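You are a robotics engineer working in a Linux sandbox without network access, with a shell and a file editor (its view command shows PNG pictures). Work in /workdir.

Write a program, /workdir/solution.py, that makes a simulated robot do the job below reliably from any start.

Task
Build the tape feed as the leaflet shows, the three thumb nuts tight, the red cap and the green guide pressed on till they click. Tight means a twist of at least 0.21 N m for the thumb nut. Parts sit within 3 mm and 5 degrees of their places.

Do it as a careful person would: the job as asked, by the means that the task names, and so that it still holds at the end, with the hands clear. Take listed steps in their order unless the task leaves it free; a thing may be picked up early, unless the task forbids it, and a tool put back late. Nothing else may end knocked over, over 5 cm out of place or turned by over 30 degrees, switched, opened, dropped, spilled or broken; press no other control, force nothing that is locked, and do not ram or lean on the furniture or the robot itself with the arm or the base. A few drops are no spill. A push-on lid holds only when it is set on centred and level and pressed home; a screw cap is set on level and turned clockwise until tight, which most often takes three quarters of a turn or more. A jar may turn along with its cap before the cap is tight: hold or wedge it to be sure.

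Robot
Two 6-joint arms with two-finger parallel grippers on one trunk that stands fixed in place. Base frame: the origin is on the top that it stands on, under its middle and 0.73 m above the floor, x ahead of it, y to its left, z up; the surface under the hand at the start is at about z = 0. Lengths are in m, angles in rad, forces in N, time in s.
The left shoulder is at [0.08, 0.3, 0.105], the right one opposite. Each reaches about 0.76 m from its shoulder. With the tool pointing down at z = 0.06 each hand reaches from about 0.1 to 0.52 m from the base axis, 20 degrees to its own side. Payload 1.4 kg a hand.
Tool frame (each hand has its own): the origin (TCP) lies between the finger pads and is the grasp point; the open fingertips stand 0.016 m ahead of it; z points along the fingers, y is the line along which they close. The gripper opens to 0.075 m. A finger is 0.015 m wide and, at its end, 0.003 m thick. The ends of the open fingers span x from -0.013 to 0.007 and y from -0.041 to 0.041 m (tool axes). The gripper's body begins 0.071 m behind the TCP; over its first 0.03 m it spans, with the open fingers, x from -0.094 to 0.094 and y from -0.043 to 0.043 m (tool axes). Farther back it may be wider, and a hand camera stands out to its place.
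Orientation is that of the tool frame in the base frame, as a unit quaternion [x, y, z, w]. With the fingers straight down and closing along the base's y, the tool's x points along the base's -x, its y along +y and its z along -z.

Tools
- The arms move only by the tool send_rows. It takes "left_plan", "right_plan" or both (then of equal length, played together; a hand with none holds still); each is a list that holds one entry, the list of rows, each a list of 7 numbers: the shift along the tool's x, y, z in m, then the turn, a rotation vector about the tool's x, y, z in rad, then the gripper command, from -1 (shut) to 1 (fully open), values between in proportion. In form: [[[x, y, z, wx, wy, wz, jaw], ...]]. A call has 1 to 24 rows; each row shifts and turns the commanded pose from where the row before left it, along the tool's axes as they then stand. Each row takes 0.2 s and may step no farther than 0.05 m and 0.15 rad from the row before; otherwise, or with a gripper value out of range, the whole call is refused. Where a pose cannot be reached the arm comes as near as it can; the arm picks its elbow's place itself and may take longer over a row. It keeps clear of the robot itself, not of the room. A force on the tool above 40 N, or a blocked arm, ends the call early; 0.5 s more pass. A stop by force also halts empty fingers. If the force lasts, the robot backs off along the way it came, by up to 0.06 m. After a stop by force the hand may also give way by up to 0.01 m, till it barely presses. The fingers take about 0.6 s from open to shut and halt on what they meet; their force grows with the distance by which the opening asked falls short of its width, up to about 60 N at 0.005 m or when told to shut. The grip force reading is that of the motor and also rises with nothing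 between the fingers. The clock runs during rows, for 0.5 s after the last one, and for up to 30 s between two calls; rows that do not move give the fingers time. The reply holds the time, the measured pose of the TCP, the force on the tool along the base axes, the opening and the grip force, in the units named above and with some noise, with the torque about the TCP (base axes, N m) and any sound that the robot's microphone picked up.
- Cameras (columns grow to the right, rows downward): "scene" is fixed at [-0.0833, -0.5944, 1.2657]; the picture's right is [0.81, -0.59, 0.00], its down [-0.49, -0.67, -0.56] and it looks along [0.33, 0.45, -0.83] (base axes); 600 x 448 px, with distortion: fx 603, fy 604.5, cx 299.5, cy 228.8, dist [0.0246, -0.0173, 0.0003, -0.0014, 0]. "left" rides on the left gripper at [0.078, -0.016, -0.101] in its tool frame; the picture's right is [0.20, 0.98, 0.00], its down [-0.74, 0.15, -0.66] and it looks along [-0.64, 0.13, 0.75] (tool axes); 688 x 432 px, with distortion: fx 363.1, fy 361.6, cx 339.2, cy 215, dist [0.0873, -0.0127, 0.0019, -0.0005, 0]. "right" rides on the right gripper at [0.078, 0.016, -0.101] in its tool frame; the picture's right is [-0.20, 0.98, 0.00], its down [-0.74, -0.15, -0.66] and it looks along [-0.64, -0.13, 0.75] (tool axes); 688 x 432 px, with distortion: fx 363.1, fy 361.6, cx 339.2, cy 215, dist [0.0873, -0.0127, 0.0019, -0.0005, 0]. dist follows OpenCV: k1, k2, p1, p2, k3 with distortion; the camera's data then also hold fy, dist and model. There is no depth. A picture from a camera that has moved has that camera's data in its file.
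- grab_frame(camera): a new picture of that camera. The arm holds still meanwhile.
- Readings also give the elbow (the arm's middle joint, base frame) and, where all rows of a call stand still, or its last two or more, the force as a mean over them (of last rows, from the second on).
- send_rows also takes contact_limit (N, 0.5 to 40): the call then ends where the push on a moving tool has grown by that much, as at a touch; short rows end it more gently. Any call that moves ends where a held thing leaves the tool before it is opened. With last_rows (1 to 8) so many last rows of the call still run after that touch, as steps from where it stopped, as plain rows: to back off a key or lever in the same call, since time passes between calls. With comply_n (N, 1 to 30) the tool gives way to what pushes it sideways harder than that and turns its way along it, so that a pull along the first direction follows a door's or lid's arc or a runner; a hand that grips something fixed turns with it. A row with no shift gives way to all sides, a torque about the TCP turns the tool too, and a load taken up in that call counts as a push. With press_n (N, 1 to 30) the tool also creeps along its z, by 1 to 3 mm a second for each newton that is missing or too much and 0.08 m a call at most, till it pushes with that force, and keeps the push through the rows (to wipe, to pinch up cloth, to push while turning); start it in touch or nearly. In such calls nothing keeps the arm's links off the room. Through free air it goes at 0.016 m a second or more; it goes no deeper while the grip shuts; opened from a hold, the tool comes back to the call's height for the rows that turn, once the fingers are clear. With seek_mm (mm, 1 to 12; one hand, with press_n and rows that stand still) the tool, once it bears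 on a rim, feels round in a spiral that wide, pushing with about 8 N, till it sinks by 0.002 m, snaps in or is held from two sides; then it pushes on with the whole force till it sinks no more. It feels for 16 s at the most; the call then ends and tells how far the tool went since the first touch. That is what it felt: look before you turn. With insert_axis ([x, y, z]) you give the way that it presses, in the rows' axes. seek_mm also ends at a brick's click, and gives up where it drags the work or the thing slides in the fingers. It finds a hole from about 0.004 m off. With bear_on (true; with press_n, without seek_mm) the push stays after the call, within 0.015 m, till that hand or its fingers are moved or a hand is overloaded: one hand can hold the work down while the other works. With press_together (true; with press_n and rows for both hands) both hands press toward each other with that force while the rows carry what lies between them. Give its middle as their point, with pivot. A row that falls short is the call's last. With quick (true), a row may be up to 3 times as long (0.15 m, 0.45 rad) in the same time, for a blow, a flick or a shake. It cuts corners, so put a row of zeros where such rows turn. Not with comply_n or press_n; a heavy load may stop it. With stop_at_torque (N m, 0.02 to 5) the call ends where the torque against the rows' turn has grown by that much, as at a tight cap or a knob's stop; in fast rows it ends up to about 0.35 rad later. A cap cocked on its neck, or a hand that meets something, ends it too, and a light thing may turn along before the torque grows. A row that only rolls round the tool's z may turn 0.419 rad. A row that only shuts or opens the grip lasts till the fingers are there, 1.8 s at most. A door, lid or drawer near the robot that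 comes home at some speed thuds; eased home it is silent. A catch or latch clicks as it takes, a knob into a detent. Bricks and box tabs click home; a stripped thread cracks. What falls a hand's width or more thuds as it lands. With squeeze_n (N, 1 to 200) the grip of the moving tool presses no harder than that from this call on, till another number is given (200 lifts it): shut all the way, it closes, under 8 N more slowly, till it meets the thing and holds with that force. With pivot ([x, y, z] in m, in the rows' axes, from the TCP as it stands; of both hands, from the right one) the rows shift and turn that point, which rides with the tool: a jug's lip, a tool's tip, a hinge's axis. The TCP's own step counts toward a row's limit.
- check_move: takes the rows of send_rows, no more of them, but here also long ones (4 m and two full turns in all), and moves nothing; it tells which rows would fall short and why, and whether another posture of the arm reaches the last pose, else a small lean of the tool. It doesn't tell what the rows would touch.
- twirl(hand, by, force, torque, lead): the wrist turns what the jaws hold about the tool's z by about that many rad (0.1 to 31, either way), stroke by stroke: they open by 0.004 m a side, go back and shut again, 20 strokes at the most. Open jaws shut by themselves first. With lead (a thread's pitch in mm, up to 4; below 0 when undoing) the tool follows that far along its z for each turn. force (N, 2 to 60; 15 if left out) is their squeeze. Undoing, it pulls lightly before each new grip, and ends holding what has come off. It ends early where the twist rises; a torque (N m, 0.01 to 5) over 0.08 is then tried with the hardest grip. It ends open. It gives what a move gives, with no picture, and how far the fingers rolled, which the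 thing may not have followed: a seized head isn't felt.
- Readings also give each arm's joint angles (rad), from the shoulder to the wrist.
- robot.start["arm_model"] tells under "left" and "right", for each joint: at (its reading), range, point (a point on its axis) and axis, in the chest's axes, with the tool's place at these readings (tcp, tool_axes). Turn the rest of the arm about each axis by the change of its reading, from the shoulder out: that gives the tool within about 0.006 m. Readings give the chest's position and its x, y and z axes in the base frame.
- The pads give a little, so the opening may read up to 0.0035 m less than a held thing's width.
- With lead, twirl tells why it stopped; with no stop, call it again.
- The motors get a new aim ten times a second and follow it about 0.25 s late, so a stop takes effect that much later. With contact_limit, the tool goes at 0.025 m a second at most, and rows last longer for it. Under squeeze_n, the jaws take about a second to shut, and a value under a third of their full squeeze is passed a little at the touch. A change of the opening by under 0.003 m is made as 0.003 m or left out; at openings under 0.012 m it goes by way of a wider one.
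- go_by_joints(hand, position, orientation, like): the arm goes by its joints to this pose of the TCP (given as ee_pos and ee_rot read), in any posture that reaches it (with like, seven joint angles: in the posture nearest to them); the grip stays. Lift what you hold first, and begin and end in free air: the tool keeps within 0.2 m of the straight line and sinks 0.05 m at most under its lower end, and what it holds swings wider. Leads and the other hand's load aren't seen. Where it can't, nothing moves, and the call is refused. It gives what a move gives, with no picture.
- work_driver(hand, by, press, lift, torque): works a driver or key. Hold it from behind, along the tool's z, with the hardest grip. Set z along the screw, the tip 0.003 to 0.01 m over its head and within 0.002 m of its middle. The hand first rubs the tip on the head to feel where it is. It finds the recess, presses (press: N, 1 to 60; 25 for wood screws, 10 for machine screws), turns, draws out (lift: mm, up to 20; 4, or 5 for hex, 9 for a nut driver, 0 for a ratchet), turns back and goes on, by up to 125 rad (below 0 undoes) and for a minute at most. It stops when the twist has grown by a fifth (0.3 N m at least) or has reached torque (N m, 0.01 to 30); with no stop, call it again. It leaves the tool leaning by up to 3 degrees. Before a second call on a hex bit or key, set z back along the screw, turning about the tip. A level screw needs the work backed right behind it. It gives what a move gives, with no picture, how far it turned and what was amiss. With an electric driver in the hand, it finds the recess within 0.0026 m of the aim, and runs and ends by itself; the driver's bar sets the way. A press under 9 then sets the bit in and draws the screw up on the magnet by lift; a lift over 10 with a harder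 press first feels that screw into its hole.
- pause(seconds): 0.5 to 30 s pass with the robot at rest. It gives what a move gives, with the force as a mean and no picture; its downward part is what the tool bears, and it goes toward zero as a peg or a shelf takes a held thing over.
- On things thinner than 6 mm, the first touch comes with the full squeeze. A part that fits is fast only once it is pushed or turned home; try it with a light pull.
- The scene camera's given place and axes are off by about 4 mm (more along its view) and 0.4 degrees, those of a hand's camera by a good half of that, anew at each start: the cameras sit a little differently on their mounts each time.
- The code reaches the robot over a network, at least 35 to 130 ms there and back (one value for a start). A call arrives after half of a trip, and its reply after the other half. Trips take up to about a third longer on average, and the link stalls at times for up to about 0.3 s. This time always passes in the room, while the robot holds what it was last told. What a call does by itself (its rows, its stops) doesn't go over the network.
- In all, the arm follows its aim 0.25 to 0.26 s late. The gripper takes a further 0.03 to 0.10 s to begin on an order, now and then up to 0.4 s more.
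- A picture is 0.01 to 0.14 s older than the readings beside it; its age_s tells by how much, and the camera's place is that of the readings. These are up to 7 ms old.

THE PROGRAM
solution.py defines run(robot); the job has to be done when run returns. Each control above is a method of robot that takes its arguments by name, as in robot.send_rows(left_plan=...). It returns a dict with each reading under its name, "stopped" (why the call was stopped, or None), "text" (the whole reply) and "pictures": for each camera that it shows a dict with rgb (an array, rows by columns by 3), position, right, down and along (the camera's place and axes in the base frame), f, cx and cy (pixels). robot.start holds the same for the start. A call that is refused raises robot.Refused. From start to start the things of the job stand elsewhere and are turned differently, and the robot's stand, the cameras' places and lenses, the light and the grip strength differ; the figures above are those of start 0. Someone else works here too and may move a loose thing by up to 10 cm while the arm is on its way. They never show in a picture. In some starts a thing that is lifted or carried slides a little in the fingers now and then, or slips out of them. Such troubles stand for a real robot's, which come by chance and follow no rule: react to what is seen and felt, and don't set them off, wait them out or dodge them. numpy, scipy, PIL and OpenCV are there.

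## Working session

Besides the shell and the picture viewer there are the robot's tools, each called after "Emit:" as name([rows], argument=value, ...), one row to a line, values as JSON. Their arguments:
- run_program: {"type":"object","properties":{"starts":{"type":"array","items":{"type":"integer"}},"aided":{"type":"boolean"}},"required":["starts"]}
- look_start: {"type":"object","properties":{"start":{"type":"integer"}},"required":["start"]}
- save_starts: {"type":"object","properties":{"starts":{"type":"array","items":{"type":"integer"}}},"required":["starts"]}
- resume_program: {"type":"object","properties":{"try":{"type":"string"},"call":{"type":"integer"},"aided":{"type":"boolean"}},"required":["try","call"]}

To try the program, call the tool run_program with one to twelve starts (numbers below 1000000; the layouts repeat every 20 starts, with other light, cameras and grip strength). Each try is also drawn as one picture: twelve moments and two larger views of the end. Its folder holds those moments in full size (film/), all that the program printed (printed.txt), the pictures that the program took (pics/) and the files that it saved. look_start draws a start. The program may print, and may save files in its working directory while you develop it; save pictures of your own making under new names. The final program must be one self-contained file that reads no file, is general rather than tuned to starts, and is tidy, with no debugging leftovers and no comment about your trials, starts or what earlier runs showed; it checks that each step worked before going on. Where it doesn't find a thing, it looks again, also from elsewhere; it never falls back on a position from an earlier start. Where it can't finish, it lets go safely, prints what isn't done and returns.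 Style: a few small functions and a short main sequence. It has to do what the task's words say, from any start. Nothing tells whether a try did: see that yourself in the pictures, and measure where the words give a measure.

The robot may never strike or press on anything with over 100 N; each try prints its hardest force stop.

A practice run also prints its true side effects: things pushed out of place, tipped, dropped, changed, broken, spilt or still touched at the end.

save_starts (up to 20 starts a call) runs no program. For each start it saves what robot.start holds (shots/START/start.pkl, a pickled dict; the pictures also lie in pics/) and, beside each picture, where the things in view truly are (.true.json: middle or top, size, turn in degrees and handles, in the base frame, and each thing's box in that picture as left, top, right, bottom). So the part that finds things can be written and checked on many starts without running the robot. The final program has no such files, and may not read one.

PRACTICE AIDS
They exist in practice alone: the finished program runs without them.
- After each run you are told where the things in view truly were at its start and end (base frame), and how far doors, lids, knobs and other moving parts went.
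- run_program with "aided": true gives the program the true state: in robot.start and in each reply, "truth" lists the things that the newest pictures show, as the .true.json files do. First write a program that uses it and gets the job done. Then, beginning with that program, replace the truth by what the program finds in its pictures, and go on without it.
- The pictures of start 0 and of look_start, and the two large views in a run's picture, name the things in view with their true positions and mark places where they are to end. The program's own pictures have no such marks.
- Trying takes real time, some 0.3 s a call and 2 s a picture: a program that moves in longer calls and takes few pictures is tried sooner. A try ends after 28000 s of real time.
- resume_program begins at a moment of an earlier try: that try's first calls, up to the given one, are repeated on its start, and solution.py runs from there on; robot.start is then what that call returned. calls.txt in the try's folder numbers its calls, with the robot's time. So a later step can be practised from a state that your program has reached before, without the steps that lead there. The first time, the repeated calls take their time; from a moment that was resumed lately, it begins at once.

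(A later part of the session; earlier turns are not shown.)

Emit:
run_program(starts=[0,1], aided=true)

```text
start 0: the program ran to its end; ended at 1669 s after 783 calls; force stops 0; side effects: none; picture: runs/017_start0/film.png
truly, at the start (base frame, m): brake ring middle [0.475, 0.297, 0.014], turned -73.0 degrees; reel platter middle [0.32, 0.415, 0.019], turned -90.0 degrees; small tape reel middle [0.362, 0.579, 0.019], turned -178.0 degrees; reel cover middle [0.465, 0.415, 0.024], turned -90.0 degrees; brass spacer middle [0.446, -0.04, 0.014], turned 127.0 degrees; guide roller middle [0.481, -0.354, 0.014], turned -169.0 degrees; brass spacer middle [0.488, 0.249, 0.014], turned -165.0 degrees; brass spacer middle [0.435, 0.115, 0.014], turned 95.0 degrees; guide roller middle [0.252, -0.081, 0.022], turned -139.0 degrees; pillar sleeve middle [0.224, -0.153, 0.007], turned -90.0 degrees; pillar sleeve middle [0.473, -0.116, 0.034], turned -153.0 degrees; roller bridge middle [0.42, -0.17, 0.029], turned -90.0 degrees; thumb nut middle [0.445, 0.055, 0.016], turned 163.0 degrees; thumb nut middle [0.496, 0.103, 0.016], turned 152.0 degrees; thumb nut middle [0.484, 0.515, 0.016], turned -12.0 degrees; oil cap middle [0.325, -0.286, 0.017], turned 46.0 degrees
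truly, at the end (base frame, m): reel platter middle [0.335, 0.253, 0.04], turned -120.0 degrees; small tape reel middle [0.334, 0.253, 0.043], turned 126.0 degrees; reel cover middle [0.335, 0.253, 0.055], turned -136.0 degrees; rubber roller middle [0.323, 0.097, 0.045], turned 109.0 degrees; pillar sleeve middle [0.335, 0.028, 0.04], turned 97.0 degrees; roller bridge middle [0.335, 0.098, 0.063], turned -90.0 degrees; thumb nut middle [0.335, 0.253, 0.077], turned 131.0 degrees; thumb nut middle [0.335, 0.027, 0.074], turned 95.0 degrees; thumb nut middle [0.335, 0.167, 0.074], turned -102.0 degrees; oil cap middle [0.325, -0.286, 0.017], turned 46.0 degrees; tape guide middle [0.38, -0.309, 0.018], turned 179.0 degrees
Trying anew: the thumb nut does not lie as expected.
Trying anew: the green guide does not lie as expected.
Trying anew: the green guide does not lie as expected.
Trying anew: the green guide does not lie as expected.
Trying anew: the green guide does not lie as expected.
Trying anew: the green guide does not lie as expected.
Trying anew: the green guide does not lie as expected.
Trying anew: the green guide does not lie as expected.
Trying anew: the green guide does not lie as expected.
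Trying anew: the green guide does not lie as expected.
Trying anew: the green guide does not lie as expected.
Trying anew: the green guide does not lie as expected.
Trying anew: the green guide does not lie as expected.
Trying anew: the green guide does not lie as expected.
Trying anew: the green guide does not lie as expected.
Trying anew: the green guide does not lie as expected.
Trying anew: the green guide does not lie as expected.
Trying anew: the green guide does not lie as expected.
Trying anew: the green guide does not lie as expected.
Not built in: green guide, red cap.

start 1: the program ran to its end; ended at 4931 s after 2337 calls; force stops 0; side effects: none; picture: runs/017_start1/film.png
truly, at the start (base frame, m): brake ring middle [0.448, 0.3, 0.014], turned 87.0 degrees; reel platter middle [0.313, 0.409, 0.019], turned -166.0 degrees; small tape reel middle [0.375, 0.619, 0.018], turned 55.0 degrees; reel cover middle [0.465, 0.415, 0.024], turned -90.0 degrees; brass spacer middle [0.51, -0.04, 0.014], turned 155.0 degrees; guide roller middle [0.3, -0.223, 0.022], turned -7.0 degrees; brass spacer middle [0.487, 0.25, 0.014], turned -27.0 degrees; rubber roller middle [0.31, -0.082, 0.022], turned -19.0 degrees; brass spacer middle [0.462, -0.04, 0.014], turned 122.0 degrees; guide roller middle [0.269, -0.146, 0.022], turned 19.0 degrees; pillar sleeve middle [0.495, -0.11, 0.034], turned -90.0 degrees; pillar sleeve middle [0.495, -0.17, 0.034], turned -90.0 degrees; roller bridge middle [0.42, -0.17, 0.029], turned -90.0 degrees; thumb nut middle [0.465, 0.03, 0.016], turned -90.0 degrees; thumb nut middle [0.506, 0.168, 0.016], turned -9.0 degrees; thumb nut middle [0.523, 0.52, 0.016], turned -159.0 degrees
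truly, at the end (base frame, m): reel platter middle [0.335, 0.253, 0.04], turned 180.0 degrees; small tape reel middle [0.336, 0.253, 0.043], turned -117.0 degrees; reel cover middle [0.335, 0.252, 0.055], turned -74.0 degrees; brass spacer middle [0.324, 0.097, 0.026], turned -159.0 degrees; roller bridge middle [0.334, 0.097, 0.063], turned -90.0 degrees; thumb nut middle [0.335, 0.167, 0.074], turned 123.0 degrees; thumb nut middle [0.335, 0.253, 0.077], turned 23.0 degrees; oil cap middle [0.324, 0.097, 0.077], turned 175.0 degrees; tape feed base middle [0.335, 0.145, 0.044], turned -90.0 degrees
Trying anew: stopped in row 2 (left hand): the held thing left the tool; the commanded pose is now the measured one.
Trying anew: the spacer is not in the fingers.
Trying anew: the spacer is not home.
Trying anew: the spacer is not home.
Trying anew: the reel is not home.
Trying anew: the reel is not home.
Trying anew: the reel is not home.
Trying anew: the reel is not home.
Trying anew: the reel is not home.
Trying anew: the reel is not home.
Trying anew: the reel does not lie as expected.
Trying anew: the reel does not lie as expected.
Trying anew: the reel does not lie as expected.
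Trying anew: the sleeve does not lie as expected.
Trying anew: stopped in row 4 (right hand): the held thing left the tool; the commanded pose is now the measured one.
Trying anew: the bridge is not in the fingers.
Trying anew: the thumb nut does not lie as expected.
Trying anew: the green guide does not lie as expected.
Trying anew: the green guide is not home.
Trying anew: the green guide is not home.
Trying anew: the red cap is not home.
Trying anew: the red cap does not lie as expected.
Trying anew: the hand did not get there.
Trying anew: there is no way to the green guide.
Trying anew: the red cap does not lie as expected.
Trying anew: the hand did not get there.
Trying anew: there is no way to the green guide.
Trying anew: there is no way to the green guide.
Trying anew: the hand did not get there.
Trying anew: there is no way to the green guide.
Trying anew: there is no way to the green guide.
Trying anew: the hand did not get there.
Trying anew: there is no way to the green guide.
Trying anew: there is no way to the green guide.
Trying anew: the hand did not get there.
Not built in: green guide, red cap.
```

```bash
cd /workdir; grep -v -e align -e settle runs/017_start0/log.txt | cut -c1-190
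```

```text
#30 t29 wall58 spacer cost 0.3 left at [153. 103.] yaw 90 lean 0 lift 0.0 op 34 sl 0.35 | at [ 11. -13.] yaw -15 lean 0 lift 0.0 op 25 sl 0.43 
  gripped: moved [ 0.1  0.  -0.1] score 0.90 w 15.8 hold-nominal [ 0.  1. -2.]
     in hand [-0.2 -0.   1.1] [-0.1 -1.7  0. ] sup 1.00 true?
     in hand [-0.  -0.   0.9] [-0.1 -1.7  0. ] sup 0.99 true?
  #48 lower to 41.9 [-0.3 -0.1  1.3] F [-1.1, 0.7, 0.6] w 15.8
     in hand [-0.3 -0.   1.3] [-0.1 -1.5  0. ] sup 1.00 true?
  #50 lower to 0.0 [-1.  -0.3  1.8] F [0.3, 0.2, 0.2] w 15.8
  #53 seat [-0.2 -0.4  0.8] lean 0.9 sup 0.89 true?
#54 t101 wall124 spacer cost 0.2 left at [100. -28.] yaw 45 lean 0 lift 0.0 op 34 sl 0.33 | at [-11. -48.] yaw -60 lean 0 lift 0.0 op 25 sl 0.42 
  gripped: moved [-0.1 -1.7  0.1] score 0.97 w 16.6 hold-nominal [-0.6 -0.6 -1.8]
     in hand [-0.6 -0.1 -0.2] [-0.1 -1.3 -0. ] sup 0.84 true?
     in hand [-0.9 -0.   0.2] [-0.2 -1.4 -0. ] sup 0.93 true?
  #68 lower to 47.8 [-0.4  0.9 -1.3] F [-0.8, 0.2, 0.6] w 16.6
     in hand [-0.7 -0.  -0. ] [-0.2 -1.3 -0. ] sup 0.99 true?
  #70 lower to 0.0 [0.2 1.5 1.5] F [-1.3, 2.0, -0.1] w 16.6
  #73 seat [-0.4 -0.   0.6] lean 0.8 sup 0.88 true?
#74 t62 wall166 spacer cost 0.7 right at [ 111. -184.] yaw 15 lean 11 lift 0.7 op 34 sl 0.48 | at [ 11. -83.] yaw 45 lean 12 lift 0.6 op 25 sl 0.46 
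  gripped: moved [ 0.6 -1.1 -0.2] score 0.94 w 15.5 hold-nominal [ 0.7  0.2 -3.2]
     in hand [ 0.1 -0.   0.4] [-0.1 -0.2  0. ] sup 0.83 true?
     in hand [ 0.1 -0.   0.5] [-0.1 -1.3  0. ] sup 0.97 true?
  #97 lower to 41.9 [ 0.3 -1.  -3.5] F [-2.3, -3.6, -2.1] w 15.5
     in hand [ 0.2 -0.1  0.4] [-0.2 -1.5  0. ] sup 1.00 true?
  #99 lower to 0.6 [-0.4 -0.1  0.7] F [1.3, 1.1, 0.8] w 15.5
  #102 seat [0.  0.3 1.4] lean 1.1 sup 0.91 true?
#103 t146 wall233 brake ring cost 0.2 left at [140. 152.] yaw 75 lean 0 lift 0.0 op 54 sl 0.35 | at [  0. 108.] yaw 90 lean 0 lift 0.0 op 45 sl 0.44 
  gripped: moved [ 0.2  1.2 -0.4] score 0.99 w 36.7 hold-nominal [ 0.2  0.8 -3.2]
     in hand [0.7 0.2 1.5] [-0.2 -1.  -0. ] sup 0.87 true?
     in hand [0.7 0.2 1.4] [-0.2 -0.7 -0. ] sup 0.92 true?
  #128 lower to 52.3 [1.2 0.2 4.2] F [-0.2, -0.5, 1.9] w 36.7
  #129 SPIRAL True [ 0.   0.3 -6.2]
     in hand [0.7 0.2 1.4] [-0.3 -0.8 -0. ] sup 0.95 true?
  #131 lower to 0.0 [ 1.4 -0.   1.6] F [-1.2, 0.9, 0.4] w 36.7
  #134 seat [-0.4 -0.1 -0. ] lean 0.4 sup 0.97 true?
#135 t258 wall316 platter cost 0.1 left at [-15. 271.] yaw 121 lean 0 lift 0.0 op 32 sl 0.48 | at [  0. 108.] yaw 90 lean 0 lift 0.0 op 23 sl 0.45 
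  gripped: moved [-0.2 -0.3 -0.1] score 0.90 w 14.4 hold-nominal [-0.2  0.4 -0.4]
     in hand [ 2.   0.  -0.5] [-0.2  0.1  0. ] sup 0.89 true?
     in hand [ 2.  -0.  -0.5] [-0.2  0.1  0.1] sup 0.89 true?
  #152 lower to 42.3 [1.1 0.2 1.5] F [1.0, 0.6, 0.7] w 14.4
     in hand [ 2.   0.  -0.5] [-0.2  0.   0.2] sup 0.89 true?
  #154 lower to 0.0 [1.1 0.2 0.7] F [1.1, -1.3, 0.0] w 14.4
  #157 seat [ 0.3 -0.1  0.3] lean 0.2 sup 0.92 true?
#158 t296 wall368 reel cost 0.2 left at [ 27. 435.] yaw 137 lean 0 lift 0.4 op 40 sl 0.45 | at [  0. 108.] yaw 75 lean 0 lift 0.0 op 31 sl 0.46 
  gripped: moved [-0.3 -0.7 -1. ] score 0.74 w 25.2 hold-nominal [-0.   0.  -0.6]
     in hand [-4.1  1.2  0.1] [-0.4 -0.6 -1.2] sup 0.81 true?
     in hand [-4.1  1.2  0.1] [-0.4 -0.6 -1.2] sup 0.81 true?
  #180 lower to 39.3 [-0.4  0.  -0.5] F [1.0, -0.4, -0.1] w 25.2
     in hand [-4.   1.2  0.1] [-0.4 -0.5 -1.3] sup 0.82 true?
  #182 lower to 0.0 [-0.  -1.   0.4] F [-0.2, 0.4, -0.5] w 25.2
  #185 seat [-1.7  0.3  0.1] lean 0.3 sup 0.81 true?
#186 t350 wall426 cover cost 0.2 left at [130. 270.] yaw 119 lean 0 lift 0.0 op 42 sl 0.32 | at [  0. 108.] yaw 75 lean 0 lift 0.0 op 33 sl 0.38 
  gripped: moved [-0.4  0.2 -1.1] score 0.99 w 24.5 hold-nominal [-0.5  0.9 -0.4]
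     in hand [1.6 0.1 0.2] [-0.2 -0.4  0.1] sup 0.84 true?
     in hand [1.6 0.1 0.2] [-0.2 -0.4 -0.1] sup 0.84 true?
  #205 lower to 32.3 [ 0.8 -0.4  0.8] F [-0.2, -0.4, 0.0] w 24.1
     in hand [1.7 0.1 0.1] [-0.2 -0.4  0. ] sup 0.85 true?
  #207 lower to 0.0 [ 0.2 -1.1  0.4] F [0.6, -0.6, 1.0] w 24.1
  #210 seat [-0.3 -0.2  0.2] lean 0.1 sup 0.90 true?
#211 t202 wall481 rubber roller cost 0.7 right at [  28. -290.] yaw -75 lean 11 lift 0.0 op 46 sl 0.49 | at [-11. -48.] yaw -60 lean 11 lift 0.0 op 37 sl 0.16 
  gripped: moved [ 0.1 -0.   0.1] score 0.94 w 28.4 hold-nominal [ 0.1 -0.5 -0.7]
     in hand [-0.1 -0.1 -1.3] [ 0.1 -0.3  0. ] sup 0.87 true?
     in hand [-0.2 -0.1 -1.2] [ 0.1 -0.4  0. ] sup 0.87 true?
  #234 lower to 37.8 [ 0.5 -0.2  0.2] F [-1.3, -1.5, -1.6] w 28.4
     in hand [-0.2 -0.1 -1.2] [ 0.1 -0.4  0. ] sup 0.86 true?
  #236 lower to 0.0 [-0.2  1.6  1.8] F [1.1, 0.8, 0.8] w 28.4
  #239 seat [-0.6  0.3  1.6] lean 0.3 sup 0.95 true?
#240 t400 wall538 guide roller cost 0.5 left at [ -84. -226.] yaw 45 lean 0 lift 0.0 op 46 sl 0.24 | at [ 11. -13.] yaw 30 lean 0 lift 0.0 op 37 sl 0.36 
  gripped: moved [ 0.7 -0.6 -0. ] score 0.92 w 27.7 hold-nominal [-0.3 -0.3 -0.3]
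     in hand [-0.3  0.  -0.8] [-0.4 -0.4 -0. ] sup 0.78 true?
     in hand [-0.5  0.1 -0.6] [-0.5 -0.8 -0. ] sup 0.76 true?
  #258 lower to 31.9 [-0.2  0.1  0.2] F [0.0, -0.7, -1.0] w 27.7
     in hand [-0.5  0.1 -0.7] [-0.5 -0.9 -0. ] sup 0.75 true?
  #260 lower to 0.0 [0.1 0.  1.5] F [-0.7, -0.3, 0.1] w 27.7
  #263 seat [-0.1  0.1  0.7] lean 0.5 sup 0.77 true?
#264 t458 wall589 guide roller cost 3.5 right at [ 146. -500.] yaw -70 lean 35 lift 0.3 op 46 sl 0.28 | at [ 11. -83.] yaw 75 lean 57 lift 0.0 op 37 sl 0.87 
  gripped: moved [0. 0. 0.] score 0.74 w 27.4 hold-nominal [ 1.  -3.8 -0.7]
     in hand [-1.1 -0.3  2.1] [ 2.6  1.5 -3.4] sup 0.65 true?
     in hand [-1.  -0.4  1.9] [ 2.4  1.5 -3. ] sup 0.63 true?
  #287 lower to 31.9 [-0.4  1.2  5.7] F [0.5, -1.7, 2.4] w 27.4
  #288 SPIRAL True [-0.5 -0.7 -8.2]
     in hand [ 0.5 -0.2 -1.7] [ 1.9 -4.9 -2. ] sup 0.57 true?
  #290 lower to 0.0 [-0.5 -0.7  1.5] F [0.4, -0.2, 0.0] w 27.4
  #293 seat [0.1 0.4 0.8] lean 0.6 sup 0.65 true?
#294 t558 wall675 sleeve cost 1.2 right at [ 139. -261.] yaw 33 lean 34 lift 0.0 op 32 sl 1.11 | at [ 0. 22.] yaw 75 lean 34 lift 0.0 op 23 sl 0.69 
  gripped: moved [-1.2 -1.3 -0.4] score 0.83 w 14.8 hold-nominal [ 0.5  0.3 -0.4]
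     in hand [-0.2 -0.1 -0.2] [-0.   0.3  0. ] sup 0.74 true?
     in hand [-0.4 -0.1  0.2] [ 0.   0.7 -0. ] sup 0.83 true?
  #312 lower to 49.0 [-0.2 -0.3  5. ] F [0.6, 1.9, 1.1] w 14.8
  #313 SPIRAL True [ 0.1 -0.3 -9.1]
     in hand [-0.3 -0.1  0. ] [ 0.1  0.4 -0. ] sup 0.87 true?
  #315 lower to 0.0 [-1.  -1.9  3.7] F [-2.1, -3.6, -1.0] w 14.8
  #319 seat [0.1 0.2 0.3] lean 0.5 sup 0.75 true?
#320 t610 wall756 sleeve cost 2.6 right at [-112. -298.] yaw -0 lean 44 lift 2.5 op 32 sl 0.31 | at [   0. -118.] yaw 165 lean 46 lift 0.0 op 23 sl 0.39 
  gripped: moved [0.6 0.5 1.5] score 0.82 w 13.7 hold-nominal [ 0.  -2.6  0.4]
     in hand [-0.4 -0.1 -0.3] [ 0.2 -0.2  0.1] sup 0.83 true?
     in hand [-0.3 -0.1 -0.4] [ 0.2 -0.2  0.1] sup 0.85 true?
  #337 lower to 49.0 [1.9 0.3 7.7] F [-0.9, -0.7, 0.0] w 13.7
  #338 SPIRAL False [ 2.2 -0.1  0.8]
     in hand [-0.3 -0.1 -0.4] [ 0.1 -0.2 -0. ] sup 0.85 true?
     in hand [-0.3 -0.1 -0.4] [ 0.  -0.2 -0.1] sup 0.85 true?
  #352 lower to 49.0 [0.8 0.3 7.8] F [0.4, 0.0, 1.1] w 13.7
  #353 SPIRAL False [ 1.6 -0.2  0.7]
     in hand [-0.3 -0.1 -0.4] [ 0.  -0.2 -0.1] sup 0.83 true?
     in hand [-0.3 -0.1 -0.3] [ 0.1 -0.2 -0.1] sup 0.85 true?
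  #366 lower to 49.0 [ 1.5 -0.4  7.3] F [-1.1, -2.5, 0.6] w 13.7
  #367 SPIRAL True [ 0.2 -1.4 -4.9]
     in hand [-0.2 -0.1 -0.6] [ 0.1 -0.1 -0. ] sup 0.87 true?
  #369 lower to 0.0 [ 1.5 -3.4  3.4] F [0.0, 0.6, -0.5] w 13.7
  #373 seat [-0.1  0.   1.4] lean 0.2 sup 0.72 true?
  #374 PEER [-112.1 -298.4    7.6] 20
#377 t731 wall934 bridge cost 0.7 right at [  85. -316.] yaw 90 lean 23 lift 0.0 op 60 sl 0.58 | at [  0. -48.] yaw 90 lean 23 lift 0.0 op 51 sl 0.52 
  gripped: moved [-0.2 -0.1  0.9] score 0.81 w 43.6 hold-nominal [ 0.   0.5 -0. ]
     in hand [ 0.5 -0.  -0.7] [-0.4  0.1 -0.1] sup 0.89 true?
     in hand [ 0.6 -0.  -0.5] [-0.3 -1.5 -0.1] sup 0.93 true?
  #399 lower to 11.0 [0.3 0.1 7.1] F [1.1, 2.7, 2.6] w 43.6
  #400 SPIRAL False [1.1 2.9 0.1]
     in hand [ 0.6 -0.  -0.6] [-0.4 -0.6  0. ] sup 0.89 true?
     in hand [ 0.6 -0.  -0.4] [-0.4 -2.   0.1] sup 0.87 true?
  #416 lower to 11.0 [-0.2 -1.7 -0.5] F [1.0, 1.9, -1.4] w 43.6
     in hand [ 0.6 -0.  -0.6] [-0.5 -2.1  0.1] sup 0.88 true?
  #418 lower to 0.0 [-0.3 -0.7  3.4] F [0.8, 0.7, -0.9] w 43.6
  #422 seat [0.7 0.  0.5] lean 0.2 sup 0.93 true?
#423 t500 wall1064 thumb nut cost 0.4 left at [110. -92.] yaw 75 lean 0 lift 0.0 op 45 sl 0.24 | at [  0. 108.] yaw 90 lean 0 lift 0.0 op 36 sl 0.31 
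  gripped: moved [-0.4  1.2 -0.3] score 0.94 w 27.7 hold-nominal [-0.  -0.2 -3. ]
     in hand [ 0.8 -0.1  0.1] [-0.2 -0.1 -0. ] sup 0.67 true?
     in hand [ 0.7 -0.1  0.4] [-0.2  0.1 -0. ] sup 0.61 true?
  #443 lower to 3.3 [ 0.9 -1.2  5.3] F [0.9, -0.4, 3.4] w 27.7
  #446 thread True
   #508 send_rows {'stopped': 'stopped in row 24 (left hand): the torque grew by the amount asked; the commanded pose is now the measured one', 'stopped in row 24 (left hand)': 'the torque g
  #520 tight True 0.54
  #523 seat [ 0.1 -0.1  0.5] lean 0.4 sup 0.72 true?
#524 t1079 wall1533 thumb nut cost 0.3 left at [149. 370.] yaw 136 lean 0 lift 0.0 op 45 sl 0.20 | at [ 0. 22.] yaw 60 lean 0 lift 0.0 op 36 sl 0.31 
Trying anew: the thumb nut does not lie as expected.
#527 t1084 wall1539 thumb nut cost 0.3 left at [149. 371.] yaw 136 lean 0 lift 0.0 op 45 sl 0.20 | at [ 0. 22.] yaw 60 lean 0 lift 0.0 op 36 sl 0.31 
  gripped: moved [ 0.1 -0.7 -0.2] score 0.85 w 27.7 hold-nominal [-0.1  0.1 -1.6]
     in hand [0.1 0.1 2.1] [-0.2  1.   0. ] sup 0.89 true?
     in hand [0.3 0.1 1.7] [ 0.1  1.3 -0. ] sup 0.87 true?
  #547 lower to 3.0 [0.8 0.1 4.4] F [1.6, -0.7, 1.3] w 27.7
  #550 thread True
   #612 send_rows {'stopped': 'stopped in row 24 (left hand): the torque grew by the amount asked; the commanded pose is now the measured one', 'stopped in row 24 (left hand)': 'the torque g
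  #623 tight True 0.44
  #626 seat [0.2 0.2 0.1] lean 1.4 sup 0.85 true?
#627 t1335 wall1902 thumb nut cost 0.6 left at [161. -46.] yaw 90 lean 0 lift 0.0 op 45 sl 0.11 | at [   0. -118.] yaw 60 lean 0 lift 0.0 op 36 sl 0.23 
  gripped: moved [ 0.3  2.6 -0.3] score 0.89 w 27.7 hold-nominal [-0.  -0.5  5.2]
     in hand [-1.1  0.1  1.4] [ 0.4  1.6 -0. ] sup 0.88 true?
     in hand [-1.1  0.1  1.4] [ 0.4  1.5 -0. ] sup 0.92 true?
  #644 lower to 3.0 [-0.1 -1.6  4.5] F [2.8, -1.9, 2.0] w 27.7
  #647 thread True
   #709 send_rows {'stopped': 'stopped in row 24 (left hand): the torque grew by the amount asked; the commanded pose is now the measured one', 'stopped in row 24 (left hand)': 'the torque g
  #719 tight True 0.43
  #722 seat [ 0.3 -0.3 -0.6] lean 1.0 sup 0.85 true?
#723 t831 wall2295 green guide cost 7.5 right at [  45. -454.] yaw -1 lean 10 lift 0.0 op 42 sl 0.32 | at [ -50. -280.] yaw -70 lean 9 lift 0.0 op 33 sl 0.44 SPARE
Trying anew: the green guide does not lie as expected.
#729 t1588 wall2305 green guide cost 7.2 right at [  44. -454.] yaw -2 lean 9 lift 0.0 op 42 sl 0.33 | at [-130. -260.] yaw -10 lean 9 lift 0.0 op 33 sl 0.58 SPARE
Trying anew: the green guide does not lie as expected.
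#732 t1593 wall2310 green guide cost 7.2 right at [  44. -456.] yaw -3 lean 9 lift 0.0 op 42 sl 0.33 | at [-130. -260.] yaw -10 lean 9 lift 0.0 op 33 sl 0.58 SPARE
Trying anew: the green guide does not lie as expected.
#735 t1597 wall2314 green guide cost 7.2 right at [  44. -456.] yaw -3 lean 9 lift 0.0 op 42 sl 0.33 | at [-130. -260.] yaw -10 lean 9 lift 0.0 op 33 sl 0.58 SPARE
Trying anew: the green guide does not lie as expected.
#738 t1602 wall2318 green guide cost 7.2 right at [  44. -456.] yaw -2 lean 9 lift 0.0 op 42 sl 0.33 | at [-130. -260.] yaw -10 lean 9 lift 0.0 op 33 sl 0.58 SPARE
Trying anew: the green guide does not lie as expected.
#741 t1606 wall2322 green guide cost 7.2 right at [  44. -455.] yaw -2 lean 9 lift 0.0 op 42 sl 0.33 | at [-130. -260.] yaw -10 lean 9 lift 0.0 op 33 sl 0.58 SPARE
Trying anew: the green guide does not lie as expected.
#744 t1610 wall2326 green guide cost 7.2 right at [  44. -455.] yaw -2 lean 9 lift 0.0 op 42 sl 0.33 | at [-130. -260.] yaw -10 lean 9 lift 0.0 op 33 sl 0.57 SPARE
Trying anew: the green guide does not lie as expected.
#747 t1614 wall2330 green guide cost 7.2 right at [  44. -455.] yaw -2 lean 9 lift 0.0 op 42 sl 0.33 | at [-130. -260.] yaw -10 lean 9 lift 0.0 op 33 sl 0.57 SPARE
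Trying anew: the green guide does not lie as expected.
#750 t1619 wall2334 green guide cost 7.2 right at [  44. -455.] yaw -3 lean 9 lift 0.0 op 42 sl 0.33 | at [-130. -260.] yaw -10 lean 9 lift 0.0 op 33 sl 0.57 SPARE
Trying anew: the green guide does not lie as expected.
#753 t1623 wall2339 green guide cost 7.2 right at [  44. -454.] yaw -2 lean 9 lift 0.0 op 42 sl 0.33 | at [-130. -260.] yaw -10 lean 9 lift 0.0 op 33 sl 0.57 SPARE
Trying anew: the green guide does not lie as expected.
#756 t1627 wall2343 green guide cost 7.2 right at [  44. -455.] yaw -3 lean 9 lift 0.0 op 42 sl 0.33 | at [-130. -260.] yaw -10 lean 9 lift 0.0 op 33 sl 0.57 SPARE
Trying anew: the green guide does not lie as expected.
#759 t1631 wall2347 green guide cost 7.2 right at [  44. -454.] yaw -2 lean 9 lift 0.0 op 42 sl 0.33 | at [-130. -260.] yaw -10 lean 9 lift 0.0 op 33 sl 0.57 SPARE
Trying anew: the green guide does not lie as expected.
#762 t1636 wall2351 green guide cost 7.2 right at [  44. -454.] yaw -2 lean 9 lift 0.0 op 42 sl 0.33 | at [-130. -260.] yaw -10 lean 9 lift 0.0 op 33 sl 0.58 SPARE
Trying anew: the green guide does not lie as expected.
#765 t1640 wall2355 green guide cost 7.2 right at [  44. -454.] yaw -2 lean 9 lift 0.0 op 42 sl 0.33 | at [-130. -260.] yaw -10 lean 9 lift 0.0 op 33 sl 0.58 SPARE
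Trying anew: the green guide does not lie as expected.
#768 t1644 wall2359 green guide cost 7.2 right at [  44. -454.] yaw -2 lean 9 lift 0.0 op 42 sl 0.33 | at [-130. -260.] yaw -10 lean 9 lift 0.0 op 33 sl 0.58 SPARE
Trying anew: the green guide does not lie as expected.
#771 t1648 wall2363 green guide cost 7.2 right at [  44. -454.] yaw -3 lean 9 lift 0.0 op 42 sl 0.33 | at [-130. -260.] yaw -10 lean 9 lift 0.0 op 33 sl 0.58 SPARE
Trying anew: the green guide does not lie as expected.
#774 t1652 wall2367 green guide cost 7.2 right at [  44. -455.] yaw -3 lean 9 lift 0.0 op 42 sl 0.33 | at [-130. -260.] yaw -10 lean 9 lift 0.0 op 33 sl 0.58 SPARE
Trying anew: the green guide does not lie as expected.
#777 t1657 wall2370 green guide cost 7.2 right at [  44. -455.] yaw -3 lean 9 lift 0.0 op 42 sl 0.33 | at [-130. -260.] yaw -10 lean 9 lift 0.0 op 33 sl 0.58 SPARE
Trying anew: the green guide does not lie as expected.
Not built in: green guide, red cap.
cpu 130 wall 2377
```

```bash
cd /workdir; wc -l dev/src/*.py dev/*.py; ls runs
```

```text
    13 dev/src/00_head.py
   164 dev/src/10_geom.py
   113 dev/src/20_shapes.py
   126 dev/src/30_vision.py
   222 dev/src/40_arm.py
    44 dev/src/50_find.py
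   132 dev/src/55_parts.py
    84 dev/src/60_bench.py
   128 dev/src/70_plan.py
   291 dev/src/80_skills.py
    64 dev/src/90_main.py
   103 dev/ba.py
    49 dev/ba2.py
    93 dev/ba3.py
    79 dev/ba4.py
    26 dev/dbg.py
    28 dev/e1.py
    26 dev/e2.py
    52 dev/fingers.py
    56 dev/fit0.py
    23 dev/grip.py
    57 dev/kin.py
    81 dev/lib.py
    10 dev/mont.py
    13 dev/sv.py
    16 dev/t1.py
     3 dev/t10.py
    24 dev/t11.py
    14 dev/t12.py
     7 dev/t13.py
    29 dev/t14.py
    15 dev/t15.py
    12 dev/t16.py
    26 dev/t17.py
     8 dev/t2.py
    16 dev/t3.py
    10 dev/t4.py
     4 dev/t5.py
    11 dev/t6.py
    26 dev/t7.py
    14 dev/t8.py
    13 dev/t9.py
    90 dev/trace.py
    19 dev/vis0.py
    29 dev/x1.py
    48 dev/x2.py
    13 dev/x3.py
    32 dev/x4.py
  2556 total
002_start1
003_start0
004_start0
005_start0
006_start0
007_start0
008_start0
009_start21
010_start21
011_start20
011_start23
011_start24
011_start25
011_start27
011_start29
011_start31
011_start34
011_start35
011_start36
012_start22
012_start26
012_start28
012_start30
012_start32
012_start33
012_start37
012_start38
012_start39
013_start0
014_start0
015_start0
016_start0
017_start0
017_start1
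```

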